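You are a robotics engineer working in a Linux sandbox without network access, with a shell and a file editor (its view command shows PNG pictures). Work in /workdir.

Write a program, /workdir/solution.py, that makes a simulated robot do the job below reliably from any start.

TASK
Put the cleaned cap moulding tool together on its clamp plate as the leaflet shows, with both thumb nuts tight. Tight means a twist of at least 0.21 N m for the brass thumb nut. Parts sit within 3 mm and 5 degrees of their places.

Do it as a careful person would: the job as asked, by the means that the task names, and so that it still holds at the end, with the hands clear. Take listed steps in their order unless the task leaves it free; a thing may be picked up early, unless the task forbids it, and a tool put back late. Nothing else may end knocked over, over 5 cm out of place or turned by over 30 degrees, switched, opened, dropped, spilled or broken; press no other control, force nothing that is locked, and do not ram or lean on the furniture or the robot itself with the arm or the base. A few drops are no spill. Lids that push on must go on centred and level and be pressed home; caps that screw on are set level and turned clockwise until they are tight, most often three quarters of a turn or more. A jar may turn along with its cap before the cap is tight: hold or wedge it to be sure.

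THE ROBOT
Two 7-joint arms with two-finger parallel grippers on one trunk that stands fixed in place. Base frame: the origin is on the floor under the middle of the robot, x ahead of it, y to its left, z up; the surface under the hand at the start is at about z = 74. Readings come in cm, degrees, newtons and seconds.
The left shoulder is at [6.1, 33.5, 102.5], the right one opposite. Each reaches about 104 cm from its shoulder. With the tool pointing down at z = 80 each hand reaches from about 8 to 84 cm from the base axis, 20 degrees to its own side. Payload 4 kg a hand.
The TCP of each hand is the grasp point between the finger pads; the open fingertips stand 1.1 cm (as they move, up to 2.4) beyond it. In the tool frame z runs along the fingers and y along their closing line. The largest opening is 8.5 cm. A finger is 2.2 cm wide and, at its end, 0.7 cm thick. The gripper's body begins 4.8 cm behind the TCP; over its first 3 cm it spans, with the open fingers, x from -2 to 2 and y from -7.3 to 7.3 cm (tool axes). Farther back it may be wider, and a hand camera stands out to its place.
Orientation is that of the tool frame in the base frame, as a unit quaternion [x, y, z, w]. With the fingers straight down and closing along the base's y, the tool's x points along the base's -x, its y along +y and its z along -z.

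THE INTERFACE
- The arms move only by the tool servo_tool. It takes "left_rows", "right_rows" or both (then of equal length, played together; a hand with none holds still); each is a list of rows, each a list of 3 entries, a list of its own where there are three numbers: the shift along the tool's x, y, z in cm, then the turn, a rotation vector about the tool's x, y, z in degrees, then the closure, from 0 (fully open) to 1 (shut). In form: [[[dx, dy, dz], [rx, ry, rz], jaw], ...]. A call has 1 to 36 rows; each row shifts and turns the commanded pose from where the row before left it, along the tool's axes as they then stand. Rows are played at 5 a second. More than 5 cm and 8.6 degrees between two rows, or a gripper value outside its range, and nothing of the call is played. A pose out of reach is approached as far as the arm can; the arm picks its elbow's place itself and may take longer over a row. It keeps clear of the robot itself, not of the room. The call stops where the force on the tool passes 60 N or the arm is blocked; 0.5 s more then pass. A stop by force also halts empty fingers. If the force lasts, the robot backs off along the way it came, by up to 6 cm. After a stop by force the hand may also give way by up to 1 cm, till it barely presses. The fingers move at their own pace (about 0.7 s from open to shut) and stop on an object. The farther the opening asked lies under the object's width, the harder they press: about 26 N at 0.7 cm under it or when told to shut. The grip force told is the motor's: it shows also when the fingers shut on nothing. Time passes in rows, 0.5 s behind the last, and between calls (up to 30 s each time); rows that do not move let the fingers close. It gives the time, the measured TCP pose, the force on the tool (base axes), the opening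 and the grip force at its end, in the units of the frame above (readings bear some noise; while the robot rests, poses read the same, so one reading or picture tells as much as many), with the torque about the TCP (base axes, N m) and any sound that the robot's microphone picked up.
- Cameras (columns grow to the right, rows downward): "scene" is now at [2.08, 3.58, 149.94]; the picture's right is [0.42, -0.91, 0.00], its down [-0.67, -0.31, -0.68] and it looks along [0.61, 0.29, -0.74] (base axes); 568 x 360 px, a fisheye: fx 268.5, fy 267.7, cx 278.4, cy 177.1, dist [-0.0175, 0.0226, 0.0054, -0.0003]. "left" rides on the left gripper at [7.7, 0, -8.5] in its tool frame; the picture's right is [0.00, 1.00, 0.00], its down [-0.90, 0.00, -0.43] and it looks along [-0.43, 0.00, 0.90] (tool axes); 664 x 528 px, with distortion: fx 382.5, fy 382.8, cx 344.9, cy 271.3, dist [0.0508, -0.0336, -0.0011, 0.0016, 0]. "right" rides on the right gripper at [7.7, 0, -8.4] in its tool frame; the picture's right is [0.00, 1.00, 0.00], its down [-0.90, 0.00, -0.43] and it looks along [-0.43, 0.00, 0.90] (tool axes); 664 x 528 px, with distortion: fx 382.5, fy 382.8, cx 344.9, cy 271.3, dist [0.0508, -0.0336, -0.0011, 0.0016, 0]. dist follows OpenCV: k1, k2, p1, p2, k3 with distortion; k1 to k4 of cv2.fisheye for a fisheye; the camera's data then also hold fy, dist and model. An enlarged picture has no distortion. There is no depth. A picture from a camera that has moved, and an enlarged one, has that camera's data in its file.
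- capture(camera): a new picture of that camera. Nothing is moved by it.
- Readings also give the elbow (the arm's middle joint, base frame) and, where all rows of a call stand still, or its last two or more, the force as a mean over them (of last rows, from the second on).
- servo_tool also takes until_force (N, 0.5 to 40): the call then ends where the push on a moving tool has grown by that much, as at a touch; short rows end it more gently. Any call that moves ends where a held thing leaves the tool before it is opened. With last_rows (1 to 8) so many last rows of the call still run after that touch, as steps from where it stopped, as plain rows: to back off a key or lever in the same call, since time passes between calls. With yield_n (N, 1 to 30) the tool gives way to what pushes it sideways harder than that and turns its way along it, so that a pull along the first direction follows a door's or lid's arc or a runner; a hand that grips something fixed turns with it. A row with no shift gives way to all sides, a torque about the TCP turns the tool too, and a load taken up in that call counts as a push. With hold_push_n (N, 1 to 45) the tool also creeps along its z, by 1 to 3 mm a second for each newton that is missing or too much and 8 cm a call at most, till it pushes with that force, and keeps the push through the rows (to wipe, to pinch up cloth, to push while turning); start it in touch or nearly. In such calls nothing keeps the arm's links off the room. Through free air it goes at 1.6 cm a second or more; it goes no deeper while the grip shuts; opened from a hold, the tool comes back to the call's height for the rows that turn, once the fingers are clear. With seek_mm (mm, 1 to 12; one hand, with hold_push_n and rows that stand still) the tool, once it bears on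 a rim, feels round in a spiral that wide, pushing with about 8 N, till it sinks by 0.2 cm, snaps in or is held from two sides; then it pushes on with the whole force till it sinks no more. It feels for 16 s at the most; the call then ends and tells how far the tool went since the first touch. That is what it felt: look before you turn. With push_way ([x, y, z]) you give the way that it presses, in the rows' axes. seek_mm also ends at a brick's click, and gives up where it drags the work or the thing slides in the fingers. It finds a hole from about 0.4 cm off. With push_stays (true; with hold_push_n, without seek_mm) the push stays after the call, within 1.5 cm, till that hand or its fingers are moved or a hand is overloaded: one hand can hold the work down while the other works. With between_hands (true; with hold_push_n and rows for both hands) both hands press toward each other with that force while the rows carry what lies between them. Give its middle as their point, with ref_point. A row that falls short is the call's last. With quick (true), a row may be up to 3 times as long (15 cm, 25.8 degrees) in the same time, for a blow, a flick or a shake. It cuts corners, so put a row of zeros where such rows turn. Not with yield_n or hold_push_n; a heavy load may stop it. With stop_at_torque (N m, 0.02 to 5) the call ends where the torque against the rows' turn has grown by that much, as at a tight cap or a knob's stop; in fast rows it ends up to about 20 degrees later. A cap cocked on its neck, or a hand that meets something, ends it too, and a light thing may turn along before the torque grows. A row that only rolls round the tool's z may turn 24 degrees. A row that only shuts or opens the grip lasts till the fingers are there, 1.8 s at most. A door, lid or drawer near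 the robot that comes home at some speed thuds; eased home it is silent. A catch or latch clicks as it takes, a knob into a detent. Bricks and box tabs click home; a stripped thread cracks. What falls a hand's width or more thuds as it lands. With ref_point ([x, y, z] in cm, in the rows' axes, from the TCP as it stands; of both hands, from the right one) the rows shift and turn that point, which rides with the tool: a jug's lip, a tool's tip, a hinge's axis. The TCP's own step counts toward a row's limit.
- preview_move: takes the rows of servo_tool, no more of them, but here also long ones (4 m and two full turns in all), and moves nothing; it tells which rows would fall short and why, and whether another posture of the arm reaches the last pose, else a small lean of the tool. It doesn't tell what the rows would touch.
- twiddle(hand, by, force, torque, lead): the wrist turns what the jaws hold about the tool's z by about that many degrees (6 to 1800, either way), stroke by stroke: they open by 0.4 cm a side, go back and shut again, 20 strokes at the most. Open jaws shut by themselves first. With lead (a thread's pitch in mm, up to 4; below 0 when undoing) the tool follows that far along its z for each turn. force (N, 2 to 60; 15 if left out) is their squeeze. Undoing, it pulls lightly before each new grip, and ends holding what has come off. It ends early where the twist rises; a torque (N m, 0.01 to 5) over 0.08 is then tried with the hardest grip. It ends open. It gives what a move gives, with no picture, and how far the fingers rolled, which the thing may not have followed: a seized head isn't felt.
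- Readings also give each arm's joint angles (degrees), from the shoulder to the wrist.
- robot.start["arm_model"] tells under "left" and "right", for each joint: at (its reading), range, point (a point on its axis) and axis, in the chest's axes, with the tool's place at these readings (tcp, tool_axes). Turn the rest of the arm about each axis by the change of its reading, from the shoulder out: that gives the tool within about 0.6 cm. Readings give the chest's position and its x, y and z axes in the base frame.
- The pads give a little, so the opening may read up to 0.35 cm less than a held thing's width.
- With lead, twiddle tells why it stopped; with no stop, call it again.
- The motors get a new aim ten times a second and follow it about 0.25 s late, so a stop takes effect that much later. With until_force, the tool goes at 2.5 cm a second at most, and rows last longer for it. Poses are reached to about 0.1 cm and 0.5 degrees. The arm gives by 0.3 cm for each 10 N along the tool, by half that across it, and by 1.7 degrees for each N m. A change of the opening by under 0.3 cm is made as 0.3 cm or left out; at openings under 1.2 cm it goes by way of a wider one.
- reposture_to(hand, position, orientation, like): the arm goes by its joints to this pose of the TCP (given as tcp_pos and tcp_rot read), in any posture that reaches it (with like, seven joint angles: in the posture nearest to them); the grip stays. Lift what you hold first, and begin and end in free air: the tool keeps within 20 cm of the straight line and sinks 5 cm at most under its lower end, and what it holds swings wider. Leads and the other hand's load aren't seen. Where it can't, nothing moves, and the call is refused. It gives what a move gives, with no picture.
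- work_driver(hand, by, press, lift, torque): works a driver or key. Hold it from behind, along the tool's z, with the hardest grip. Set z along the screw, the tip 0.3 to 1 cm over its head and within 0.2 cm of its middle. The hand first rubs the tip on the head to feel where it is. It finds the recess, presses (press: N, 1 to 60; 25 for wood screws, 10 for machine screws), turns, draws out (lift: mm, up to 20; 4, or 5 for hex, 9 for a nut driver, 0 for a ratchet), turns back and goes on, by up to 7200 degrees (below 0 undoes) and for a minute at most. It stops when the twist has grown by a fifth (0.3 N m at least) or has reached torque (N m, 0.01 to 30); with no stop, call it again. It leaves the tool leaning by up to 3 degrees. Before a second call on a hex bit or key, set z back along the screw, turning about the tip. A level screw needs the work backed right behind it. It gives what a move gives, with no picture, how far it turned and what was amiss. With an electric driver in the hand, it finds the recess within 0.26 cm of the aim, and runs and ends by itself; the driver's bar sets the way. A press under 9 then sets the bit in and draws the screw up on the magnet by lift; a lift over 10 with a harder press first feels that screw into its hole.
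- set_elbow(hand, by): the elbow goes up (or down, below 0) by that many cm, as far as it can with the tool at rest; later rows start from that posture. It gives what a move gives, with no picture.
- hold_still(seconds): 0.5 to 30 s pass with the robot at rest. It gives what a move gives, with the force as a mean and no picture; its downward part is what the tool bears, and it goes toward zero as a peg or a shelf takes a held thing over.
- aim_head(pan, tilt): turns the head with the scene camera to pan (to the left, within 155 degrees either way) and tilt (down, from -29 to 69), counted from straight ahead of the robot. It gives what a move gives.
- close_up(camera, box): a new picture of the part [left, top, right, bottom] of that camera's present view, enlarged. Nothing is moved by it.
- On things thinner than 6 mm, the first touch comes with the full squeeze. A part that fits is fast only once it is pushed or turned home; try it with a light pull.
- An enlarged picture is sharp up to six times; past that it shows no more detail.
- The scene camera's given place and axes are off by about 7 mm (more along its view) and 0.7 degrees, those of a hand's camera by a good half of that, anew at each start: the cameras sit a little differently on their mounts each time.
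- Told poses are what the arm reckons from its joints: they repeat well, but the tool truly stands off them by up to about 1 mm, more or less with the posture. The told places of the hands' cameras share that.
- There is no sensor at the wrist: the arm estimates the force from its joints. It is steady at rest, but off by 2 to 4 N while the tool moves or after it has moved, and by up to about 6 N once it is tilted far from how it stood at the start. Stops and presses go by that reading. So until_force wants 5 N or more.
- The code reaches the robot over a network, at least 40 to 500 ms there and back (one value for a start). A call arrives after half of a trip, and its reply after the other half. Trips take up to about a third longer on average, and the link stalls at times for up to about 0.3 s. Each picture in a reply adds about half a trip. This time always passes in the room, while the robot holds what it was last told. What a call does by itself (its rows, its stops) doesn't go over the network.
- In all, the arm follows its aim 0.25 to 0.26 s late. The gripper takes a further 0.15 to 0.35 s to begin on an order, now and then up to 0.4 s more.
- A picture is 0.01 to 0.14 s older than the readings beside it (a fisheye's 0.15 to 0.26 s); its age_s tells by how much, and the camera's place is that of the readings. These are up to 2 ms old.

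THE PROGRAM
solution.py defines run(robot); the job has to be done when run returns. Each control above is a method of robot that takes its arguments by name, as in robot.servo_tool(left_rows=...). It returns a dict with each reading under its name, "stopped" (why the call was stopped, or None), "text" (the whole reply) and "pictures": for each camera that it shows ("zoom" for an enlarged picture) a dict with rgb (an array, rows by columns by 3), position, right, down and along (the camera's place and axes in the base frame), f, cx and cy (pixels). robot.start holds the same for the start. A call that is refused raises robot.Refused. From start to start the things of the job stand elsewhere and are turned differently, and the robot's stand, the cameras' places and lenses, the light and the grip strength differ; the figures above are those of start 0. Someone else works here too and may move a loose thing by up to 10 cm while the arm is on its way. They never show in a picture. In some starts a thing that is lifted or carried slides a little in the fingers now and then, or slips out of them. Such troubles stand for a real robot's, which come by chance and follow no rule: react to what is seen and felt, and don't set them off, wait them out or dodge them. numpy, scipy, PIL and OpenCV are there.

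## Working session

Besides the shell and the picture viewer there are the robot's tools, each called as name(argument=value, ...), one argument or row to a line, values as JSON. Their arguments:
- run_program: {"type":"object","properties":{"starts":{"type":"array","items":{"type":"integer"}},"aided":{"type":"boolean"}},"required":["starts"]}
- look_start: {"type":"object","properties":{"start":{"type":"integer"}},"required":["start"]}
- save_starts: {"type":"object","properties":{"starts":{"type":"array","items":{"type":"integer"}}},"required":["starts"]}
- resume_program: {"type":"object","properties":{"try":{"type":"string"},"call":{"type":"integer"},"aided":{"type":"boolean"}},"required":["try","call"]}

Start 0 reads:
time: 0.0
left_tcp_pos: [43.58, 14.67, 109.63]
left_tcp_rot: [-0.001, 1.0, 0.0, 0.0]
left_ft_force: [0.0, 0.0, 0.0]
left_moment: [0.0, 0.0, 0.0]
left_finger_gap: 8.52
left_grasp_force: 0.1
left_joint angles: [7.0, 16.4, -26.2, 79.7, 7.2, 85.6, 147.2]
left_elbow: [17.6, 32.21, 142.91]
right_tcp_pos: [49.95, -21.36, 101.75]
right_tcp_rot: [-0.001, 1.0, 0.0, 0.0]
right_ft_force: [0.0, 0.0, 0.0]
right_moment: [0.0, 0.0, 0.0]
right_finger_gap: 8.52
right_grasp_force: 0.1
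right_joint angles: [-18.9, 31.1, -55.3, 83.9, 25.7, 78.4, 142.4]
right_elbow: [25.88, -40.7, 138.79]
chest position: [0.0, -0.02, 102.49]
chest axes: [[1.0, 0.0004, 0.0], [-0.0004, 1.0, 0.0], [0.0, 0.0, 1.0]]
head pan, tilt: [25.0, 47.4]
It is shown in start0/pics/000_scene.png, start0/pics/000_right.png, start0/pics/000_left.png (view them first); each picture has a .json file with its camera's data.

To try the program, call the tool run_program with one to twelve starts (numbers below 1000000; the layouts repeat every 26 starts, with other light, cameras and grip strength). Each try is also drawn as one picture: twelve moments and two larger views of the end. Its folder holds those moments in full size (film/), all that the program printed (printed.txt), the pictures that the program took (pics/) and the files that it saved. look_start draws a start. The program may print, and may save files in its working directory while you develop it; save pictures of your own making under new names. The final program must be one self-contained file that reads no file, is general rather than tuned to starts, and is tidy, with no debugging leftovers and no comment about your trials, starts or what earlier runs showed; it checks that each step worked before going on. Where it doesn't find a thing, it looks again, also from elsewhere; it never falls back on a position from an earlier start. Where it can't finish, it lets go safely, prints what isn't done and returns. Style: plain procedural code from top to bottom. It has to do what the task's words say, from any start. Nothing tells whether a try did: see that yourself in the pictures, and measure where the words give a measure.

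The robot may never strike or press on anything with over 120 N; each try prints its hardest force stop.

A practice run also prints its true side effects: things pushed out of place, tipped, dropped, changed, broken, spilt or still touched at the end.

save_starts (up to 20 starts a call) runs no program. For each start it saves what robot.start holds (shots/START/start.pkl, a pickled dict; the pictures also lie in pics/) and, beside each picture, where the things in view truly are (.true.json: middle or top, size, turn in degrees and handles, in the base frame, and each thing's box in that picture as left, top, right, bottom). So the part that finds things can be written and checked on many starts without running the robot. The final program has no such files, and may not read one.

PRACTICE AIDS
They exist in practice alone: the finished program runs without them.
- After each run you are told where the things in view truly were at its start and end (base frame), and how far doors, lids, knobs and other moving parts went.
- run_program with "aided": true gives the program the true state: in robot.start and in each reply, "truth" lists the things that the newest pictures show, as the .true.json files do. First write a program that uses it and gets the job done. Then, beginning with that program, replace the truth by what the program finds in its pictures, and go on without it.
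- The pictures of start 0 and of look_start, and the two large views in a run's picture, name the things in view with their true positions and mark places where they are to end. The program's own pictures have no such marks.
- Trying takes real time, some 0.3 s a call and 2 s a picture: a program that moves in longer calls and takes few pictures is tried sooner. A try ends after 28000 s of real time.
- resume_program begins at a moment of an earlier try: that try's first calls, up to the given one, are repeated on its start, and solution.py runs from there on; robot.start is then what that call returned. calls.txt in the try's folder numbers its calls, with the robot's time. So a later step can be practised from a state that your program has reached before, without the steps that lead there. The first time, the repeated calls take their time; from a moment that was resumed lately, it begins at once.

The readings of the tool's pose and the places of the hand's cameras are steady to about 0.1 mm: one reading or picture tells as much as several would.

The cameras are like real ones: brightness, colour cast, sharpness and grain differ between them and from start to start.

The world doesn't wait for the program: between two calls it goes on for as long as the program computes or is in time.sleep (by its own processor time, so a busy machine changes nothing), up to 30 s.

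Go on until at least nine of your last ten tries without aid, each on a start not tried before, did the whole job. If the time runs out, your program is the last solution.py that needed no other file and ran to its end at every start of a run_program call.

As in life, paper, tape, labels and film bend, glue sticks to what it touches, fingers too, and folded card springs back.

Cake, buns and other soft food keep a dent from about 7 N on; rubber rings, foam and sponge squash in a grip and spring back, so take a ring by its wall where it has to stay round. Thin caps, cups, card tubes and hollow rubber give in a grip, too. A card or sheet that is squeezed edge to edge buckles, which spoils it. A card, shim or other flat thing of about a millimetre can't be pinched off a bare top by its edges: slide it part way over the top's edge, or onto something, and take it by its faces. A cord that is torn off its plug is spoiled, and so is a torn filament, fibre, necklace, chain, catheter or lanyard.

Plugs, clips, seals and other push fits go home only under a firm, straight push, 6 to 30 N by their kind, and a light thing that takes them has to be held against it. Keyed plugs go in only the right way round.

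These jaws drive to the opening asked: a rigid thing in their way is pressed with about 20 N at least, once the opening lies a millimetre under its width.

```bash
cd /workdir; ls -laR . | head -50; cat start0/pics/*.json
```

```text
.:
total 16
drwxr-xr-x  4 agent agent 4096 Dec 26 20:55 .
drwxr-xr-x 22 root  root  4096 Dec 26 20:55 ..
drwxr-xr-x  2 agent agent 4096 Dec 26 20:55 pics
drwxr-xr-x  3 agent agent 4096 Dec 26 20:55 start0

./pics:
total 8
drwxr-xr-x 2 agent agent 4096 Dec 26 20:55 .
drwxr-xr-x 4 agent agent 4096 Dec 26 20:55 ..

./start0:
total 12
drwxr-xr-x 3 agent agent 4096 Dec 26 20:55 .
drwxr-xr-x 4 agent agent 4096 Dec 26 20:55 ..
drwxr-xr-x 2 agent agent 4096 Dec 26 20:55 pics

./start0/pics:
total 1180
drwxr-xr-x 2 agent agent   4096 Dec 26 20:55 .
drwxr-xr-x 3 agent agent   4096 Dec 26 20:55 ..
-rw-r--r-- 1 agent agent    270 Jan  1  1970 000_left.json
-rw-r--r-- 1 agent agent 401990 Jan  1  1970 000_left.png
-rw-r--r-- 1 agent agent    273 Jan  1  1970 000_right.json
-rw-r--r-- 1 agent agent 465924 Jan  1  1970 000_right.png
-rw-r--r-- 1 agent agent    270 Jan  1  1970 000_scene.json
-rw-r--r-- 1 agent agent 311646 Jan  1  1970 000_scene.png
{"position": [35.91, 14.64, 118.07], "right": [-0.001, 1.0, 0.001], "down": [0.9025, 0.0006, 0.4307], "along": [0.4307, 0.0014, -0.9025], "f": 382.5, "cx": 344.9, "cy": 271.3, "fy": 382.8, "dist": [0.0508, -0.0336, -0.0011, 0.0016, 0], "model": "radial", "age_s": 0.033}{"position": [42.33, -21.34, 110.22], "right": [-0.0009, 1.0, 0.0004], "down": [0.9025, 0.0007, 0.4309], "along": [0.4309, 0.0007, -0.9025], "f": 382.5, "cx": 344.9, "cy": 271.3, "fy": 382.8, "dist": [0.0508, -0.0336, -0.0011, 0.0016, 0], "model": "radial", "age_s": 0.037}{"position": [2.08, 3.58, 149.94], "right": [0.4234, -0.906, 0.0], "down":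 [-0.6672, -0.3118, -0.6765], "along": [0.6129, 0.2864, -0.7364], "f": 268.5, "cx": 278.4, "cy": 177.1, "fy": 267.7, "dist": [-0.0175, 0.0226, 0.0054, -0.0003], "model": "fisheye", "age_s": 0.209}
```

View /workdir/start0/pics/000_scene.png

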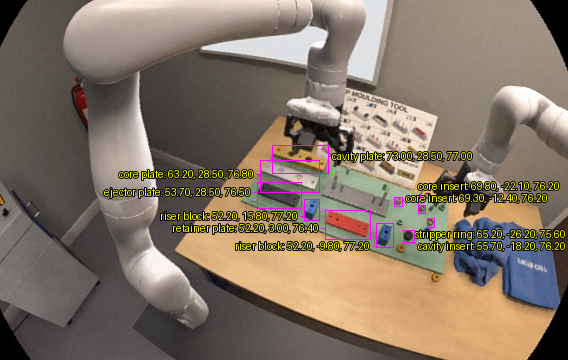

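View /workdir/start0/pics/000_right.png

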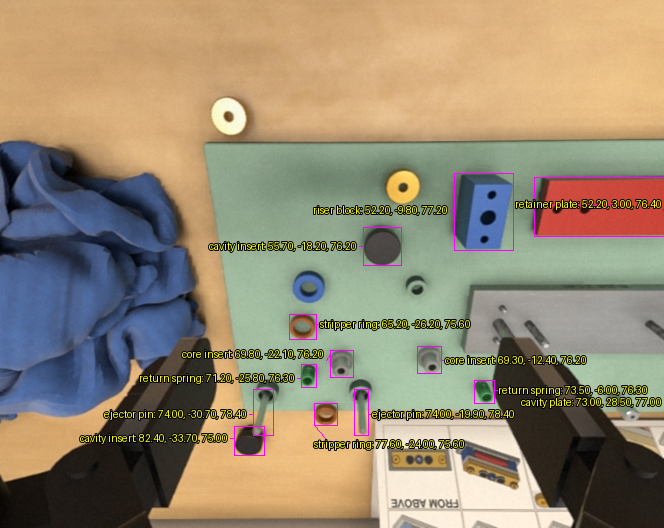

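View /workdir/start0/pics/000_left.png

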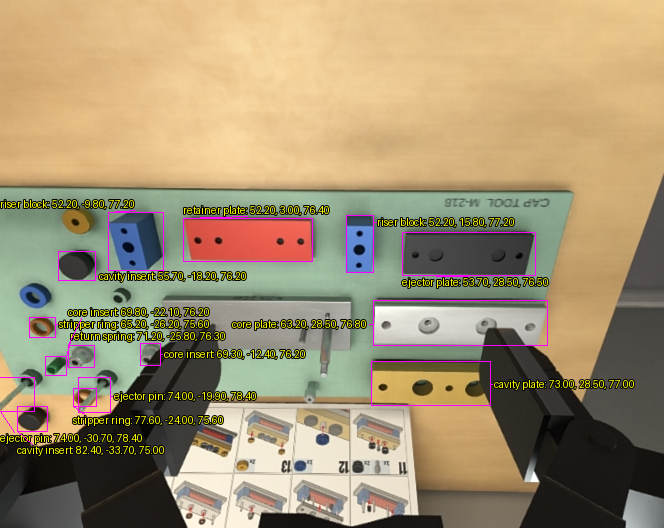

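save_starts(
  starts=[0,1,2,3,4,5,6,7,8,9,10,11,12,13,14,15,16,17,18,19],
)

```text
shots/0: start.pkl, pics/000_scene.true.json, pics/000_right.true.json, pics/000_left.true.json
shots/1: start.pkl, pics/000_scene.true.json, pics/000_right.true.json, pics/000_left.true.json
shots/2: start.pkl, pics/000_scene.true.json, pics/000_right.true.json, pics/000_left.true.json
shots/3: start.pkl, pics/000_scene.true.json, pics/000_right.true.json, pics/000_left.true.json
shots/4: start.pkl, pics/000_scene.true.json, pics/000_right.true.json, pics/000_left.true.json
shots/5: start.pkl, pics/000_scene.true.json, pics/000_right.true.json, pics/000_left.true.json
shots/6: start.pkl, pics/000_scene.true.json, pics/000_right.true.json, pics/000_left.true.json
shots/7: start.pkl, pics/000_scene.true.json, pics/000_right.true.json, pics/000_left.true.json
shots/8: start.pkl, pics/000_scene.true.json, pics/000_right.true.json, pics/000_left.true.json
shots/9: start.pkl, pics/000_scene.true.json, pics/000_right.true.json, pics/000_left.true.json
shots/10: start.pkl, pics/000_scene.true.json, pics/000_right.true.json, pics/000_left.true.json
shots/11: start.pkl, pics/000_scene.true.json, pics/000_right.true.json, pics/000_left.true.json
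shots/12: start.pkl, pics/000_scene.true.json, pics/000_right.true.json, pics/000_left.true.json
shots/13: start.pkl, pics/000_scene.true.json, pics/000_right.true.json, pics/000_left.true.json
shots/14: start.pkl, pics/000_scene.true.json, pics/000_right.true.json, pics/000_left.true.json
shots/15: start.pkl, pics/000_scene.true.json, pics/000_right.true.json, pics/000_left.true.json
shots/16: start.pkl, pics/000_scene.true.json, pics/000_right.true.json, pics/000_left.true.json
shots/17: start.pkl, pics/000_scene.true.json, pics/000_right.true.json, pics/000_left.true.json
shots/18: start.pkl, pics/000_scene.true.json, pics/000_right.true.json, pics/000_left.true.json
shots/19: start.pkl, pics/000_scene.true.json, pics/000_right.true.json, pics/000_left.true.json
```

look_start(
  start=1,
)

```text
time: 0.0
left_tcp_pos: [43.86, 13.78, 106.63]
left_tcp_rot: [0.0, 1.0, 0.0, 0.0]
left_ft_force: [0.0, 0.0, 0.0]
left_moment: [0.0, 0.0, 0.0]
left_finger_gap: 8.53
left_grasp_force: 0.0
left_joint angles: [5.2, 18.5, -30.3, 83.2, 9.3, 80.8, 144.3]
left_elbow: [18.99, 32.41, 142.51]
right_tcp_pos: [50.08, -21.11, 105.51]
right_tcp_rot: [-0.001, 1.0, 0.0, 0.001]
right_ft_force: [0.0, 0.0, 0.0]
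right_moment: [0.0, 0.0, 0.0]
right_finger_gap: 8.53
right_grasp_force: 0.1
right_joint angles: [-18.4, 29.9, -56.3, 78.3, 24.7, 84.4, 143.6]
right_elbow: [25.21, -40.3, 139.2]
chest position: [0.01, 0.02, 102.48]
chest axes: [[1.0, 0.0, 0.0], [0.0, 1.0, 0.0], [0.0, 0.0, 1.0]]
head pan, tilt: [-2.8, 43.4]
pictures: runs/002_start1/pics/000_scene.png, runs/002_start1/pics/000_right.png, runs/002_start1/pics/000_left.png
```

```bash
cd /workdir; ls -R shots/0 runs; for f in shots/0/pics/*.true.json; do echo $f; python3 -c "
import json,sys
d=json.load(open('$f'))
print(type(d))
for t in (d if isinstance(d,list) else d.items()): print(t)
"; done; python3 -c "
import pickle
d=pickle.load(open('shots/0/start.pkl','rb'))
for k,v in d.items():
    if k!='pictures': print(k,':',v)
for k,v in d['pictures'].items(): print(k,{a:(b if a!='rgb' else b.shape) for a,b in v.items()})
"; nproc; free -g; python3 -c "import cv2,scipy,numpy;print(cv2.__version__,scipy.__version__,numpy.__version__)"; python3 --version; pip list 2>/dev/null
```

```text
runs:
002_start1

runs/002_start1:
pics

runs/002_start1/pics:
000_left.json
000_left.png
000_right.json
000_right.png
000_scene.json
000_scene.png

shots/0:
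pics
start.pkl

shots/0/pics:
000_left.json
000_left.png
000_left.true.json
000_right.json
000_right.png
000_right.true.json
000_scene.json
000_scene.png
000_scene.true.json
shots/0/pics/000_left.true.json
<class 'dict'>
('time_s', 0.0)
('things', [{'name': 'ejector plate', 'centre': [53.7, 28.5, 76.5], 'size': [14.4, 5.0, 1.0], 'yaw': -90.0, 'tilt': 0, 'foot_top_z': [76.0, 77.0], 'box': [402, 232, 535, 275]}, {'name': 'retainer plate', 'centre': [52.2, 3.0, 76.4], 'size': [14.4, 5.0, 0.8], 'yaw': -90.0, 'tilt': 0, 'foot_top_z': [76.0, 76.8], 'box': [183, 218, 312, 261]}, {'name': 'core plate', 'centre': [63.2, 28.5, 76.8], 'size': [21.0, 5.6, 1.6], 'yaw': -90.0, 'tilt': 0, 'foot_top_z': [76.0, 77.6], 'box': [373, 300, 547, 345]}, {'name': 'cavity plate', 'centre': [73.0, 28.5, 77.0], 'size': [21.0, 5.6, 2.0], 'yaw': -90.0, 'tilt': 0, 'foot_top_z': [76.0, 78.0], 'box': [371, 361, 490, 405]}, {'name': 'riser block', 'centre': [52.2, 15.8, 77.2], 'size': [3.0, 5.6, 4.0], 'yaw': -90.0, 'tilt': 0, 'foot_top_z': [75.2, 79.2], 'box': [346, 215, 373, 272]}, {'name': 'ejector pin', 'centre': [74.0, -19.9, 78.4], 'size': [1.6, 1.6, 6.5], 'yaw': -90.0, 'tilt': 0, 'foot_top_z': [75.2, 81.7], 'box': [78, 377, 110, 412]}, {'name': 'return spring', 'centre': [73.5, -6.0, 76.3], 'size': [1.6, 1.6, 2.1], 'yaw': -150.0, 'tilt': 0, 'foot_top_z': [75.2, 77.3]}, {'name': 'core insert', 'centre': [69.3, -12.4, 76.2], 'size': [2.6, 2.6, 2.1], 'yaw': -26.0, 'tilt': 0, 'foot_top_z': [75.2, 77.3], 'box': [140, 343, 160, 365]}, {'name': 'stripper ring', 'centre': [65.2, -26.2, 75.6], 'size': [2.7, 2.7, 0.9], 'yaw': -91.0, 'tilt': 0, 'foot_top_z': [75.2, 76.1], 'box': [29, 317, 55, 337]}, {'name': 'cavity insert', 'centre': [55.7, -18.2, 76.2], 'size': [3.4, 3.4, 2.0], 'yaw': 0.0, 'tilt': 0, 'foot_top_z':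 [75.2, 77.2], 'box': [58, 251, 95, 280]}, {'name': 'riser block', 'centre': [52.2, -9.8, 77.2], 'size': [3.0, 5.6, 4.0], 'yaw': -90.0, 'tilt': 0, 'foot_top_z': [75.2, 79.2], 'box': [108, 212, 163, 270]}, {'name': 'ejector pin', 'centre': [74.0, -30.7, 78.4], 'size': [1.6, 1.6, 6.5], 'yaw': -90.0, 'tilt': 0, 'foot_top_z': [75.2, 81.7], 'box': [-5, 377, 34, 411]}, {'name': 'return spring', 'centre': [71.2, -25.8, 76.3], 'size': [1.6, 1.6, 2.1], 'yaw': 161.0, 'tilt': 0, 'foot_top_z': [75.2, 77.3], 'box': [45, 356, 66, 375]}, {'name': 'core insert', 'centre': [69.8, -22.1, 76.2], 'size': [2.6, 2.6, 2.1], 'yaw': 2.0, 'tilt': 0, 'foot_top_z': [75.2, 77.3], 'box': [68, 345, 94, 367]}, {'name': 'stripper ring', 'centre': [77.6, -24.0, 75.6], 'size': [2.7, 2.7, 0.9], 'yaw': 26.0, 'tilt': 0, 'foot_top_z': [75.2, 76.1], 'box': [73, 388, 96, 406]}, {'name': 'cavity insert', 'centre': [82.4, -33.7, 75.0], 'size': [3.4, 3.4, 2.0], 'yaw': -33.0, 'tilt': 0, 'foot_top_z': [74.0, 76.0], 'box': [17, 406, 47, 431]}])
shots/0/pics/000_right.true.json
<class 'dict'>
('time_s', 0.0)
('things', [{'name': 'ejector plate', 'centre': [53.7, 28.5, 76.5], 'size': [14.4, 5.0, 1.0], 'yaw': -90.0, 'tilt': 0, 'foot_top_z': [76.0, 77.0]}, {'name': 'retainer plate', 'centre': [52.2, 3.0, 76.4], 'size': [14.4, 5.0, 0.8], 'yaw': -90.0, 'tilt': 0, 'foot_top_z': [76.0, 76.8], 'box': [534, 177, 699, 236]}, {'name': 'core plate', 'centre': [63.2, 28.5, 76.8], 'size': [21.0, 5.6, 1.6], 'yaw': -90.0, 'tilt': 0, 'foot_top_z': [76.0, 77.6]}, {'name': 'cavity plate', 'centre': [73.0, 28.5, 77.0], 'size': [21.0, 5.6, 2.0], 'yaw': -90.0, 'tilt': 0, 'foot_top_z': [76.0, 78.0], 'box': [691, 391, 699, 413]}, {'name': 'riser block', 'centre': [52.2, 15.8, 77.2], 'size': [3.0, 5.6, 4.0], 'yaw': -90.0, 'tilt': 0, 'foot_top_z':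 [75.2, 79.2]}, {'name': 'ejector pin', 'centre': [74.0, -19.9, 78.4], 'size': [1.6, 1.6, 6.5], 'yaw': -90.0, 'tilt': 0, 'foot_top_z': [75.2, 81.7], 'box': [354, 389, 368, 435]}, {'name': 'return spring', 'centre': [73.5, -6.0, 76.3], 'size': [1.6, 1.6, 2.1], 'yaw': -150.0, 'tilt': 0, 'foot_top_z': [75.2, 77.3], 'box': [474, 380, 494, 403]}, {'name': 'core insert', 'centre': [69.3, -12.4, 76.2], 'size': [2.6, 2.6, 2.1], 'yaw': -26.0, 'tilt': 0, 'foot_top_z': [75.2, 77.3], 'box': [417, 346, 441, 373]}, {'name': 'stripper ring', 'centre': [65.2, -26.2, 75.6], 'size': [2.7, 2.7, 0.9], 'yaw': -91.0, 'tilt': 0, 'foot_top_z': [75.2, 76.1], 'box': [289, 314, 316, 339]}, {'name': 'cavity insert', 'centre': [55.7, -18.2, 76.2], 'size': [3.4, 3.4, 2.0], 'yaw': 0.0, 'tilt': 0, 'foot_top_z': [75.2, 77.2], 'box': [363, 227, 401, 265]}, {'name': 'riser block', 'centre': [52.2, -9.8, 77.2], 'size': [3.0, 5.6, 4.0], 'yaw': -90.0, 'tilt': 0, 'foot_top_z': [75.2, 79.2], 'box': [454, 173, 513, 250]}, {'name': 'ejector pin', 'centre': [74.0, -30.7, 78.4], 'size': [1.6, 1.6, 6.5], 'yaw': -90.0, 'tilt': 0, 'foot_top_z': [75.2, 81.7], 'box': [253, 389, 273, 435]}, {'name': 'return spring', 'centre': [71.2, -25.8, 76.3], 'size': [1.6, 1.6, 2.1], 'yaw': 161.0, 'tilt': 0, 'foot_top_z': [75.2, 77.3], 'box': [301, 364, 316, 387]}, {'name': 'core insert', 'centre': [69.8, -22.1, 76.2], 'size': [2.6, 2.6, 2.1], 'yaw': 2.0, 'tilt': 0, 'foot_top_z': [75.2, 77.3], 'box': [330, 350, 353, 377]}, {'name': 'stripper ring', 'centre': [77.6, -24.0, 75.6], 'size': [2.7, 2.7, 0.9], 'yaw': 26.0, 'tilt': 0, 'foot_top_z': [75.2, 76.1], 'box': [314, 403, 337, 425]}, {'name': 'cavity insert', 'centre': [82.4, -33.7, 75.0], 'size': [3.4, 3.4, 2.0], 'yaw': -33.0, 'tilt': 0, 'foot_top_z': [74.0, 76.0], 'box': [234, 426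, 264, 455]}])
shots/0/pics/000_scene.true.json
<class 'dict'>
('time_s', 0.0)
('things', [{'name': 'ejector plate', 'centre': [53.7, 28.5, 76.5], 'size': [14.4, 5.0, 1.0], 'yaw': -90.0, 'tilt': 0, 'foot_top_z': [76.0, 77.0], 'box': [257, 182, 301, 208]}, {'name': 'retainer plate', 'centre': [52.2, 3.0, 76.4], 'size': [14.4, 5.0, 0.8], 'yaw': -90.0, 'tilt': 0, 'foot_top_z': [76.0, 76.8], 'box': [325, 210, 370, 239]}, {'name': 'core plate', 'centre': [63.2, 28.5, 76.8], 'size': [21.0, 5.6, 1.6], 'yaw': -90.0, 'tilt': 0, 'foot_top_z': [76.0, 77.6], 'box': [260, 160, 319, 192]}, {'name': 'cavity plate', 'centre': [73.0, 28.5, 77.0], 'size': [21.0, 5.6, 2.0], 'yaw': -90.0, 'tilt': 0, 'foot_top_z': [76.0, 78.0], 'box': [272, 145, 328, 173]}, {'name': 'riser block', 'centre': [52.2, 15.8, 77.2], 'size': [3.0, 5.6, 4.0], 'yaw': -90.0, 'tilt': 0, 'foot_top_z': [75.2, 79.2], 'box': [304, 199, 319, 220]}, {'name': 'ejector pin', 'centre': [74.0, -19.9, 78.4], 'size': [1.6, 1.6, 6.5], 'yaw': -90.0, 'tilt': 0, 'foot_top_z': [75.2, 81.7]}, {'name': 'return spring', 'centre': [73.5, -6.0, 76.3], 'size': [1.6, 1.6, 2.1], 'yaw': -150.0, 'tilt': 0, 'foot_top_z': [75.2, 77.3]}, {'name': 'core insert', 'centre': [69.3, -12.4, 76.2], 'size': [2.6, 2.6, 2.1], 'yaw': -26.0, 'tilt': 0, 'foot_top_z': [75.2, 77.3], 'box': [394, 197, 402, 206]}, {'name': 'stripper ring', 'centre': [65.2, -26.2, 75.6], 'size': [2.7, 2.7, 0.9], 'yaw': -91.0, 'tilt': 0, 'foot_top_z': [75.2, 76.1], 'box': [427, 218, 434, 227]}, {'name': 'cavity insert', 'centre': [55.7, -18.2, 76.2], 'size': [3.4, 3.4, 2.0], 'yaw': 0.0, 'tilt': 0, 'foot_top_z': [75.2, 77.2], 'box': [403, 230, 414, 242]}, {'name': 'riser block', 'centre': [52.2, -9.8, 77.2], 'size': [3.0, 5.6, 4.0], 'yaw': -90.0, 'tilt': 0, 'foot_top_z': [75.2, 79.2],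 'box': [376, 223, 393, 247]}, {'name': 'ejector pin', 'centre': [74.0, -30.7, 78.4], 'size': [1.6, 1.6, 6.5], 'yaw': -90.0, 'tilt': 0, 'foot_top_z': [75.2, 81.7]}, {'name': 'return spring', 'centre': [71.2, -25.8, 76.3], 'size': [1.6, 1.6, 2.1], 'yaw': 161.0, 'tilt': 0, 'foot_top_z': [75.2, 77.3]}, {'name': 'core insert', 'centre': [69.8, -22.1, 76.2], 'size': [2.6, 2.6, 2.1], 'yaw': 2.0, 'tilt': 0, 'foot_top_z': [75.2, 77.3], 'box': [418, 205, 425, 213]}, {'name': 'stripper ring', 'centre': [77.6, -24.0, 75.6], 'size': [2.7, 2.7, 0.9], 'yaw': 26.0, 'tilt': 0, 'foot_top_z': [75.2, 76.1]}, {'name': 'cavity insert', 'centre': [82.4, -33.7, 75.0], 'size': [3.4, 3.4, 2.0], 'yaw': -33.0, 'tilt': 0, 'foot_top_z': [74.0, 76.0]}])
stopped : None
text : time: 0.0
left_tcp_pos: [43.58, 14.67, 109.63]
left_tcp_rot: [-0.001, 1.0, 0.0, 0.0]
left_ft_force: [0.0, 0.0, 0.0]
left_moment: [0.0, 0.0, 0.0]
left_finger_gap: 8.52
left_grasp_force: 0.1
left_joint angles: [7.0, 16.4, -26.2, 79.7, 7.2, 85.6, 147.2]
left_elbow: [17.6, 32.21, 142.91]
right_tcp_pos: [49.95, -21.36, 101.75]
right_tcp_rot: [-0.001, 1.0, 0.0, 0.0]
right_ft_force: [0.0, 0.0, 0.0]
right_moment: [0.0, 0.0, 0.0]
right_finger_gap: 8.52
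right_grasp_force: 0.1
right_joint angles: [-18.9, 31.1, -55.3, 83.9, 25.7, 78.4, 142.4]
right_elbow: [25.88, -40.7, 138.79]
chest position: [0.0, -0.02, 102.49]
chest axes: [[1.0, 0.0004, 0.0], [-0.0004, 1.0, 0.0], [0.0, 0.0, 1.0]]
head pan, tilt: [25.0, 47.4]
time : 0.0
left_tcp_pos : [43.58, 14.67, 109.63]
left_tcp_rot : [-0.001, 1.0, 0.0, 0.0]
left_ft_force : [0.0, 0.0, 0.0]
left_moment : [0.0, 0.0, 0.0]
left_finger_gap : 8.52
left_grasp_force : 0.1
left_joint angles : [7.0, 16.4, -26.2, 79.7, 7.2, 85.6, 147.2]
left_elbow : [17.6, 32.21, 142.91]
right_tcp_pos : [49.95, -21.36, 101.75]
right_tcp_rot : [-0.001, 1.0, 0.0, 0.0]
right_ft_force : [0.0, 0.0, 0.0]
right_moment : [0.0, 0.0, 0.0]
right_finger_gap : 8.52
right_grasp_force : 0.1
right_joint angles : [-18.9, 31.1, -55.3, 83.9, 25.7, 78.4, 142.4]
right_elbow : [25.88, -40.7, 138.79]
chest position : [0.0, -0.02, 102.49]
chest axes : [[1.0, 0.0004, 0.0], [-0.0004, 1.0, 0.0], [0.0, 0.0, 1.0]]
head pan, tilt : [25.0, 47.4]
arm_model : {'left': {'at': [6.99, 16.41, -26.18, 79.67, 7.19, 85.57, 147.16], 'range': [[-175.0, 175.0], [-126.0, 126.0], [-175.0, 175.0], [2.0, 145.0], [-175.0, 175.0], [-117.0, 117.0], [-175.0, 175.0]], 'point': [[6.0, 33.0, -12.84], [6.07, 33.53, 0.0], [12.04, 33.44, 20.18], [17.6, 32.18, 40.44], [34.73, 20.39, 38.91], [43.6, 14.66, 38.09], [43.59, 14.65, 21.34]], 'axis': [[0.0, 0.0, -1.0], [0.1217, 0.9926, 0.0], [0.2804, -0.0344, 0.9593], [0.5293, 0.8392, -0.1246], [0.8381, -0.5401, -0.0773], [0.5417, 0.8406, 0.0001], [-0.0001, 0.0002, -1.0]], 'slides': [False, False, False, False, False, False, False], 'tcp': [43.59, 14.65, 7.14], 'tool_axes': [[-1.0, -0.0008, 0.0001], [-0.0008, 1.0, 0.0002], [-0.0001, 0.0002, -1.0]]}, 'right': {'at': [-18.95, 31.12, -55.29, 83.91, 25.73, 78.36, 142.41], 'range':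 [[-175.0, 175.0], [-126.0, 126.0], [-175.0, 175.0], [2.0, 145.0], [-175.0, 175.0], [-117.0, 117.0], [-175.0, 175.0]], 'point': [[6.0, -33.0, -12.84], [5.83, -33.51, 0.0], [15.9, -37.64, 18.01], [25.88, -40.68, 36.29], [41.74, -27.73, 32.35], [49.95, -21.38, 30.22], [49.94, -21.37, 13.47]], 'axis': [[0.0, 0.0, 1.0], [0.3247, 0.9458, 0.0], [-0.4889, 0.1678, -0.856], [-0.4807, 0.767, 0.4249], [-0.7757, -0.598, 0.2018], [-0.6106, 0.792, -0.0003], [-0.0001, 0.0003, 1.0]], 'slides': [False, False, False, False, False, False, False], 'tcp': [49.94, -21.38, -0.73], 'tool_axes': [[-1.0, -0.0007, -0.0001], [-0.0007, 1.0, -0.0003], [0.0001, -0.0003, -1.0]]}}
scene {'position': array([  2.08,   3.58, 149.94]), 'right': array([ 0.4234, -0.906 ,  0.    ]), 'down': array([-0.6672, -0.3118, -0.6765]), 'along': array([ 0.6129,  0.2864, -0.7364]), 'f': 268.5, 'cx': 278.4, 'cy': 177.1, 'fy': 267.7, 'dist': array([-0.0175,  0.0226,  0.0054, -0.0003]), 'model': 'fisheye', 'age_s': 0.209, 'rgb': (360, 568, 3)}
right {'position': array([ 42.33, -21.34, 110.22]), 'right': array([-9.e-04,  1.e+00,  4.e-04]), 'down': array([9.025e-01, 7.000e-04, 4.309e-01]), 'along': array([ 4.309e-01,  7.000e-04, -9.025e-01]), 'f': 382.5, 'cx': 344.9, 'cy': 271.3, 'fy': 382.8, 'dist': array([ 0.0508, -0.0336, -0.0011,  0.0016,  0.    ]), 'model': 'radial', 'age_s': 0.037, 'rgb': (528, 664, 3)}
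left {'position': array([ 35.91,  14.64, 118.07]), 'right': array([-0.001,  1.   ,  0.001]), 'down': array([9.025e-01, 6.000e-04, 4.307e-01]), 'along': array([ 0.4307,  0.0014, -0.9025]), 'f': 382.5, 'cx': 344.9, 'cy': 271.3, 'fy': 382.8, 'dist': array([ 0.0508, -0.0336, -0.0011,  0.0016,  0.    ]), 'model': 'radial', 'age_s': 0.033, 'rgb': (528, 664, 3)}
2
               total        used        free      shared  buff/cache   available
Mem:               3           0           3           0           0           3
Swap:              0           0           0
4.12.0 1.16.1 2.3.5
Python 3.13.15
```

View /workdir/runs/002_start1/pics/000_scene.png

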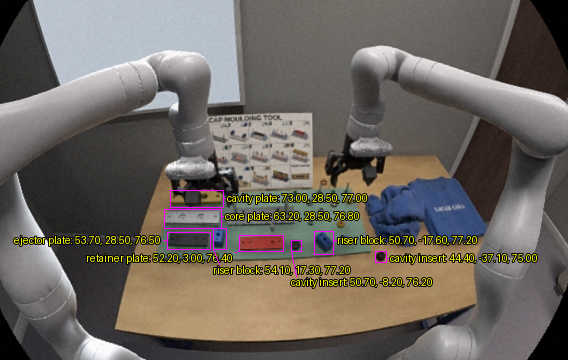

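```bash
cd /workdir; cat > solution.py <<'EOF'
import numpy as np
from PIL import Image
def run(robot):
    r=robot.aim_head(pan=0,tilt=40)
    print(r['text'])
    r=robot.servo_tool(left_rows=[[[0,4,0],[0,0,0],0]]*7,right_rows=[[[0,-3,0],[0,0,0],0]]*7)
    print(r['text'])
    print(r.keys(), r['pictures'].keys())
    r=robot.capture(camera='scene')
    print(r['text'])
    for box in ([180,90,330,190],[190,95,260,150],[250,95,320,150],[190,135,260,190],[250,135,320,190],[150,170,290,270],[270,170,410,270]):
        r=robot.close_up(camera='scene',box=box)
        print(r['text'])
        print({k:(v if k!='rgb' else v.shape) for k,v in r['pictures']['zoom'].items()})
EOF
python3 - <<'EOF'
import json,glob
for s in range(20):
    d={}
    for c in ['left','right','scene']:
        for t in json.load(open(f'shots/{s}/pics/000_{c}.true.json'))['things']:
            d[(t['name'],tuple(t['centre']))]=t
    print(s)
    for k in sorted(d): print('   ',k,d[k]['yaw'],d[k]['tilt'],d[k]['foot_top_z'])
    if s>=7: break
EOF
```

```text
0
    ('cavity insert', (55.7, -18.2, 76.2)) 0.0 0 [75.2, 77.2]
    ('cavity insert', (82.4, -33.7, 75.0)) -33.0 0 [74.0, 76.0]
    ('cavity plate', (73.0, 28.5, 77.0)) -90.0 0 [76.0, 78.0]
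    ('core insert', (69.3, -12.4, 76.2)) -26.0 0 [75.2, 77.3]
    ('core insert', (69.8, -22.1, 76.2)) 2.0 0 [75.2, 77.3]
    ('core plate', (63.2, 28.5, 76.8)) -90.0 0 [76.0, 77.6]
    ('ejector pin', (74.0, -30.7, 78.4)) -90.0 0 [75.2, 81.7]
    ('ejector pin', (74.0, -19.9, 78.4)) -90.0 0 [75.2, 81.7]
    ('ejector plate', (53.7, 28.5, 76.5)) -90.0 0 [76.0, 77.0]
    ('retainer plate', (52.2, 3.0, 76.4)) -90.0 0 [76.0, 76.8]
    ('return spring', (71.2, -25.8, 76.3)) 161.0 0 [75.2, 77.3]
    ('return spring', (73.5, -6.0, 76.3)) -150.0 0 [75.2, 77.3]
    ('riser block', (52.2, -9.8, 77.2)) -90.0 0 [75.2, 79.2]
    ('riser block', (52.2, 15.8, 77.2)) -90.0 0 [75.2, 79.2]
    ('stripper ring', (65.2, -26.2, 75.6)) -91.0 0 [75.2, 76.1]
    ('stripper ring', (77.6, -24.0, 75.6)) 26.0 0 [75.2, 76.1]
1
    ('cavity insert', (44.4, -37.1, 75.0)) 40.0 180 [74.0, 76.1]
    ('cavity insert', (50.7, -8.2, 76.2)) -19.0 0 [75.2, 77.2]
    ('cavity plate', (73.0, 28.5, 77.0)) -90.0 0 [76.0, 78.0]
    ('core insert', (65.1, -19.0, 76.2)) 11.0 0 [75.2, 77.3]
    ('core insert', (69.9, -15.3, 76.2)) 145.0 0 [75.2, 77.3]
    ('core plate', (63.2, 28.5, 76.8)) -90.0 0 [76.0, 77.6]
    ('ejector pin', (74.0, -30.7, 78.4)) -90.0 0 [75.2, 81.7]
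    ('ejector pin', (74.0, -19.9, 78.4)) -90.0 0 [75.2, 81.7]
    ('ejector plate', (53.7, 28.5, 76.5)) -90.0 0 [76.0, 77.0]
    ('retainer plate', (52.2, 3.0, 76.4)) -90.0 0 [76.0, 76.8]
    ('return spring', (74.0, -25.3, 76.3)) -90.0 0 [75.2, 77.3]
    ('return spring', (74.4, -10.2, 76.3)) 71.0 0 [75.2, 77.3]
    ('riser block', (50.7, -17.6, 77.2)) 120.0 0 [75.2, 79.2]
    ('riser block', (54.1, 17.3, 77.2)) 85.0 0 [75.2, 79.2]
    ('stripper ring', (68.6, -24.7, 75.6)) 115.0 0 [75.2, 76.1]
    ('stripper ring', (82.0, -23.1, 74.4)) -131.0 0 [74.0, 74.9]
2
    ('cavity insert', (60.4, -19.9, 76.2)) -90.0 0 [75.2, 77.2]
    ('cavity insert', (83.1, -23.5, 75.0)) -166.0 0 [74.0, 76.0]
    ('cavity plate', (73.0, 28.5, 77.0)) -90.0 0 [76.0, 78.0]
    ('core insert', (60.5, -11.7, 76.2)) 6.0 0 [75.2, 77.3]
    ('core insert', (67.2, -19.9, 76.2)) -90.0 0 [75.2, 77.3]
    ('core plate', (63.2, 28.5, 76.8)) -90.0 0 [76.0, 77.6]
    ('ejector pin', (74.0, -30.7, 78.4)) -90.0 0 [75.2, 81.7]
    ('ejector pin', (74.0, -19.9, 78.4)) -90.0 0 [75.2, 81.7]
    ('ejector plate', (53.7, 28.5, 76.5)) -90.0 0 [76.0, 77.0]
    ('retainer plate', (52.2, 3.0, 76.4)) -90.0 0 [76.0, 76.8]
    ('return spring', (74.0, -25.3, 76.3)) -90.0 0 [75.2, 77.3]
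    ('return spring', (74.4, -10.5, 76.3)) 167.0 0 [75.2, 77.3]
    ('riser block', (54.9, -14.0, 77.2)) 27.0 0 [75.2, 79.2]
    ('riser block', (55.7, 15.9, 77.2)) -5.0 0 [75.2, 79.2]
    ('stripper ring', (43.3, -37.8, 74.4)) 13.0 0 [74.0, 74.9]
    ('stripper ring', (70.1, -25.2, 75.6)) 126.0 0 [75.2, 76.1]
3
    ('cavity insert', (60.4, -19.9, 76.2)) -90.0 0 [75.2, 77.2]
    ('cavity insert', (69.2, -30.3, 76.2)) -96.0 0 [75.2, 77.2]
    ('cavity plate', (73.0, 28.5, 77.0)) -90.0 0 [76.0, 78.0]
    ('core insert', (68.9, -20.5, 76.2)) -106.0 0 [75.2, 77.3]
    ('core insert', (75.3, 8.2, 76.2)) -14.0 0 [75.2, 77.3]
    ('core plate', (63.2, 28.5, 76.8)) -90.0 0 [76.0, 77.6]
    ('ejector pin', (74.0, -30.7, 78.4)) -90.0 0 [75.2, 81.7]
    ('ejector pin', (74.0, -19.9, 78.4)) -90.0 0 [75.2, 81.7]
    ('ejector plate', (53.7, 28.5, 76.5)) -90.0 0 [76.0, 77.0]
    ('retainer plate', (52.2, 3.0, 76.4)) -90.0 0 [76.0, 76.8]
    ('return spring', (66.4, -15.6, 76.3)) 149.0 0 [75.2, 77.3]
    ('return spring', (72.0, -25.1, 76.3)) -14.0 0 [75.2, 77.3]
    ('riser block', (53.4, -8.7, 77.2)) 8.0 0 [75.2, 79.2]
    ('riser block', (56.1, 14.6, 77.2)) 178.0 0 [75.2, 79.2]
    ('stripper ring', (67.2, -25.3, 75.6)) -90.0 0 [75.2, 76.1]
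    ('stripper ring', (78.3, -24.6, 75.2)) 24.0 47 [73.7, 76.7]
4
    ('cavity insert', (49.8, -32.4, 75.0)) 93.0 0 [74.0, 76.0]
    ('cavity insert', (66.0, -25.7, 76.2)) 3.0 0 [75.2, 77.2]
    ('cavity plate', (78.0, 28.5, 77.0)) -90.0 0 [76.0, 78.0]
    ('core insert', (63.1, -17.6, 76.2)) 130.0 0 [75.2, 77.3]
    ('core insert', (72.2, -23.5, 76.2)) -142.0 0 [75.2, 77.3]
    ('core plate', (68.2, 28.5, 76.8)) -90.0 0 [76.0, 77.6]
    ('ejector pin', (79.0, -30.7, 78.4)) -90.0 0 [75.2, 81.7]
    ('ejector pin', (79.0, -19.9, 78.4)) -90.0 0 [75.2, 81.7]
    ('ejector plate', (58.7, 28.5, 76.5)) -90.0 0 [76.0, 77.0]
    ('retainer plate', (57.2, 3.0, 76.4)) -90.0 0 [76.0, 76.8]
    ('return spring', (76.6, -23.6, 76.3)) -30.0 0 [75.2, 77.3]
    ('return spring', (76.7, 14.6, 76.3)) -148.0 0 [75.2, 77.3]
    ('riser block', (57.2, -9.8, 77.2)) -90.0 0 [75.2, 79.2]
    ('riser block', (59.0, 13.6, 77.2)) 76.0 0 [75.2, 79.2]
    ('stripper ring', (57.8, -25.3, 75.6)) 138.0 0 [75.2, 76.1]
    ('stripper ring', (83.1, -37.5, 74.4)) -122.0 0 [74.0, 74.9]
5
    ('cavity insert', (60.4, -29.9, 76.2)) -90.0 0 [75.2, 77.2]
    ('cavity insert', (73.7, -49.9, 75.0)) 161.0 0 [74.0, 76.0]
    ('cavity plate', (73.0, 18.5, 77.0)) -90.0 0 [76.0, 78.0]
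    ('core insert', (50.6, -29.6, 76.2)) 175.0 0 [75.2, 77.3]
    ('core insert', (73.6, -6.1, 76.2)) 129.0 0 [75.2, 77.3]
    ('core plate', (63.2, 18.5, 76.8)) -90.0 0 [76.0, 77.6]
    ('ejector pin', (74.0, -40.7, 78.4)) -90.0 0 [75.2, 81.7]
    ('ejector pin', (74.0, -29.9, 78.4)) -90.0 0 [75.2, 81.7]
    ('ejector plate', (53.7, 18.5, 76.5)) -90.0 0 [76.0, 77.0]
    ('retainer plate', (52.2, -7.0, 76.4)) -90.0 0 [76.0, 76.8]
    ('return spring', (71.1, -35.8, 76.3)) -95.0 0 [75.2, 77.3]
    ('return spring', (74.2, -16.0, 76.3)) -80.0 0 [75.2, 77.3]
    ('riser block', (52.2, 5.8, 77.2)) -90.0 0 [75.2, 79.2]
    ('riser block', (55.8, -19.0, 77.2)) -111.0 0 [75.2, 79.2]
    ('stripper ring', (43.7, -42.3, 74.4)) -10.0 0 [74.0, 74.9]
    ('stripper ring', (65.6, -32.0, 75.6)) 134.0 0 [75.2, 76.1]
6
    ('cavity insert', (60.4, -19.9, 76.2)) -90.0 0 [75.2, 77.2]
    ('cavity insert', (79.2, -30.2, 75.1)) 113.0 3 [73.9, 76.2]
    ('cavity plate', (73.0, 28.5, 77.0)) -90.0 0 [76.0, 78.0]
    ('core insert', (69.8, -12.3, 76.2)) -128.0 0 [75.2, 77.3]
    ('core insert', (70.1, -20.8, 76.2)) -171.0 0 [75.2, 77.3]
    ('core plate', (63.2, 28.5, 76.8)) -90.0 0 [76.0, 77.6]
    ('ejector pin', (74.0, -30.7, 78.4)) -90.0 0 [75.2, 81.7]
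    ('ejector pin', (74.0, -19.9, 78.4)) -90.0 0 [75.2, 81.7]
    ('ejector plate', (53.7, 28.5, 76.5)) -90.0 0 [76.0, 77.0]
    ('retainer plate', (52.2, 3.0, 76.4)) -90.0 0 [76.0, 76.8]
    ('return spring', (71.2, -4.7, 76.3)) 96.0 0 [75.2, 77.3]
    ('return spring', (74.0, -25.3, 76.3)) -90.0 0 [75.2, 77.3]
    ('riser block', (52.2, -9.8, 77.2)) -90.0 0 [75.2, 79.2]
    ('riser block', (55.7, 15.5, 77.2)) 166.0 0 [75.2, 79.2]
    ('sprue bush', (75.5, -10.0, 76.8)) -31.0 0 [75.2, 78.5]
    ('stripper ring', (61.3, -25.8, 75.6)) -38.0 0 [75.2, 76.1]
7
    ('cavity insert', (44.9, -33.3, 75.0)) -164.0 0 [74.0, 76.0]
    ('cavity insert', (60.4, -19.9, 76.2)) -90.0 0 [75.2, 77.2]
    ('cavity plate', (73.0, 28.5, 77.0)) -90.0 0 [76.0, 78.0]
    ('core insert', (65.7, -23.1, 76.2)) -106.0 0 [75.2, 77.3]
    ('core insert', (71.4, -11.0, 76.2)) 1.0 0 [75.2, 77.3]
    ('core plate', (63.2, 28.5, 76.8)) -90.0 0 [76.0, 77.6]
    ('ejector pin', (74.0, -30.7, 78.4)) -90.0 0 [75.2, 81.7]
    ('ejector pin', (74.0, -19.9, 78.4)) -90.0 0 [75.2, 81.7]
    ('ejector plate', (53.7, 28.5, 76.5)) -90.0 0 [76.0, 77.0]
    ('retainer plate', (52.2, 3.0, 76.4)) -90.0 0 [76.0, 76.8]
    ('return spring', (58.2, 1.9, 76.3)) -76.0 0 [75.2, 77.3]
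    ('return spring', (71.4, -24.2, 76.3)) 56.0 0 [75.2, 77.3]
    ('riser block', (52.2, 15.8, 77.2)) -90.0 0 [75.2, 79.2]
    ('riser block', (53.1, -8.6, 77.2)) -69.0 0 [75.2, 79.2]
    ('stripper ring', (53.0, -25.4, 75.6)) 171.0 0 [75.2, 76.1]
    ('stripper ring', (83.1, -25.0, 74.4)) 101.0 0 [74.0, 74.9]
```

run_program(
  starts=[0],
)

```text
start 0: the program ran to its end; ended at 10 s after 10 calls; force stops 0; side effects: none; picture: runs/003_start0/film.png
truly, at the start (base frame, cm): ejector plate middle [53.7, 28.5, 76.5], turned -90.0 degrees; retainer plate middle [52.2, 3.0, 76.4], turned -90.0 degrees; core plate middle [63.2, 28.5, 76.8], turned -90.0 degrees; cavity plate middle [73.0, 28.5, 77.0], turned -90.0 degrees; riser block middle [52.2, 15.8, 77.2], turned -90.0 degrees; ejector pin middle [74.0, -19.9, 78.4], turned -90.0 degrees; return spring middle [73.5, -6.0, 76.3], turned -150.0 degrees; core insert middle [69.3, -12.4, 76.2], turned -26.0 degrees; stripper ring middle [65.2, -26.2, 75.6], turned -91.0 degrees; cavity insert middle [55.7, -18.2, 76.2], turned 0.0 degrees; riser block middle [52.2, -9.8, 77.2], turned -90.0 degrees; ejector pin middle [74.0, -30.7, 78.4], turned -90.0 degrees; return spring middle [71.2, -25.8, 76.3], turned 161.0 degrees; core insert middle [69.8, -22.1, 76.2], turned 2.0 degrees; stripper ring middle [77.6, -24.0, 75.6], turned 26.0 degrees; cavity insert middle [82.4, -33.7, 75.0], turned -33.0 degrees
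truly, at the end (base frame, cm): ejector plate middle [53.7, 28.5, 76.5], turned -90.0 degrees; retainer plate middle [52.2, 3.0, 76.4], turned -90.0 degrees; core plate middle [63.2, 28.5, 76.8], turned -90.0 degrees; cavity plate middle [73.0, 28.5, 77.0], turned -90.0 degrees; riser block middle [52.2, 15.8, 77.2], turned -90.0 degrees; ejector pin middle [74.0, -19.9, 78.4], turned -90.0 degrees; return spring middle [73.5, -6.0, 76.3], turned -150.0 degrees; core insert middle [69.3, -12.4, 76.2], turned -26.0 degrees; stripper ring middle [65.2, -26.2, 75.6], turned -91.0 degrees; cavity insert middle [55.7, -18.2, 76.2], turned 0.0 degrees; riser block middle [52.2, -9.8, 77.2], turned -90.0 degrees; ejector pin middle [74.0, -30.7, 78.4], turned -90.0 degrees; return spring middle [71.2, -25.8, 76.3], turned 161.0 degrees; core insert middle [69.8, -22.1, 76.2], turned 2.0 degrees; stripper ring middle [77.6, -24.0, 75.6], turned 26.0 degrees; cavity insert middle [82.4, -33.7, 75.0], turned -33.0 degrees
t_finger_gap', 'right_grasp_force', 'right_joint angles', 'right_elbow', "left joints allow a turn about the tool's z of", "right joints allow a turn about the tool's z of", 'chest position', 'chest axes', 'head pan, tilt', 'pictures']) dict_keys([])
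taken
3.51 times; it has an f, cx and cy of its own
{'position': array([  3.52,   0.  , 151.06]), 'right': array([ 5.e-04, -1.e+00,  0.e+00]), 'down': array([-6.442e-01, -3.000e-04, -7.649e-01]), 'along': array([ 7.649e-01,  4.000e-04, -6.442e-01]), 'f': 942.5, 'cx': 377.0, 'cy': 427.3, 'age_s': 0.211, 'rgb': (568, 568, 3)}
7.41 times; it has an f, cx and cy of its own
{'position': array([  3.52,   0.  , 151.06]), 'right': array([ 5.e-04, -1.e+00,  0.e+00]), 'down': array([-6.442e-01, -3.000e-04, -7.649e-01]), 'along': array([ 7.649e-01,  4.000e-04, -6.442e-01]), 'f': 1990.9, 'cx': 705.1, 'cy': 714.1, 'age_s': 0.191, 'rgb': (568, 568, 3)}
7.79 times; it has an f, cx and cy of its own
{'position': array([  3.52,   0.  , 151.06]), 'right': array([ 5.e-04, -1.e+00,  0.e+00]), 'down': array([-6.442e-01, -3.000e-04, -7.649e-01]), 'along': array([ 7.649e-01,  4.000e-04, -6.442e-01]), 'f': 2092.7, 'cx': 229.2, 'cy': 724.6, 'age_s': 0.194, 'rgb': (568, 568, 3)}
7.65 times; it has an f, cx and cy of its own
{'position': array([  3.52,   0.  , 151.06]), 'right': array([ 5.e-04, -1.e+00,  0.e+00]), 'down': array([-6.442e-01, -3.000e-04, -7.649e-01]), 'along': array([ 7.649e-01,  4.000e-04, -6.442e-01]), 'f': 2052.9, 'cx': 709.3, 'cy': 401.7, 'age_s': 0.208, 'rgb': (568, 568, 3)}
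7.89 times; it has an f, cx and cy of its own
{'position': array([  3.52,   0.  , 151.06]), 'right': array([ 5.e-04, -1.e+00,  0.e+00]), 'down': array([-6.442e-01, -3.000e-04, -7.649e-01]), 'along': array([ 7.649e-01,  4.000e-04, -6.442e-01]), 'f': 2118.9, 'cx': 230.6, 'cy': 401.5, 'age_s': 0.208, 'rgb': (568, 568, 3)}
3.58 times; it has an f, cx and cy of its own
{'position': array([  3.52,   0.  , 151.06]), 'right': array([ 5.e-04, -1.e+00,  0.e+00]), 'down': array([-6.442e-01, -3.000e-04, -7.649e-01]), 'along': array([ 7.649e-01,  4.000e-04, -6.442e-01]), 'f': 962.4, 'cx': 524.5, 'cy': 107.4, 'age_s': 0.212, 'rgb': (568, 568, 3)}
3.56 times; it has an f, cx and cy of its own
{'position': array([  3.52,   0.  , 151.06]), 'right': array([ 5.e-04, -1.e+00,  0.e+00]), 'down': array([-6.442e-01, -3.000e-04, -7.649e-01]), 'along': array([ 7.649e-01,  4.000e-04, -6.442e-01]), 'f': 956.9, 'cx': 30.9, 'cy': 107.7, 'age_s': 0.215, 'rgb': (568, 568, 3)}
```

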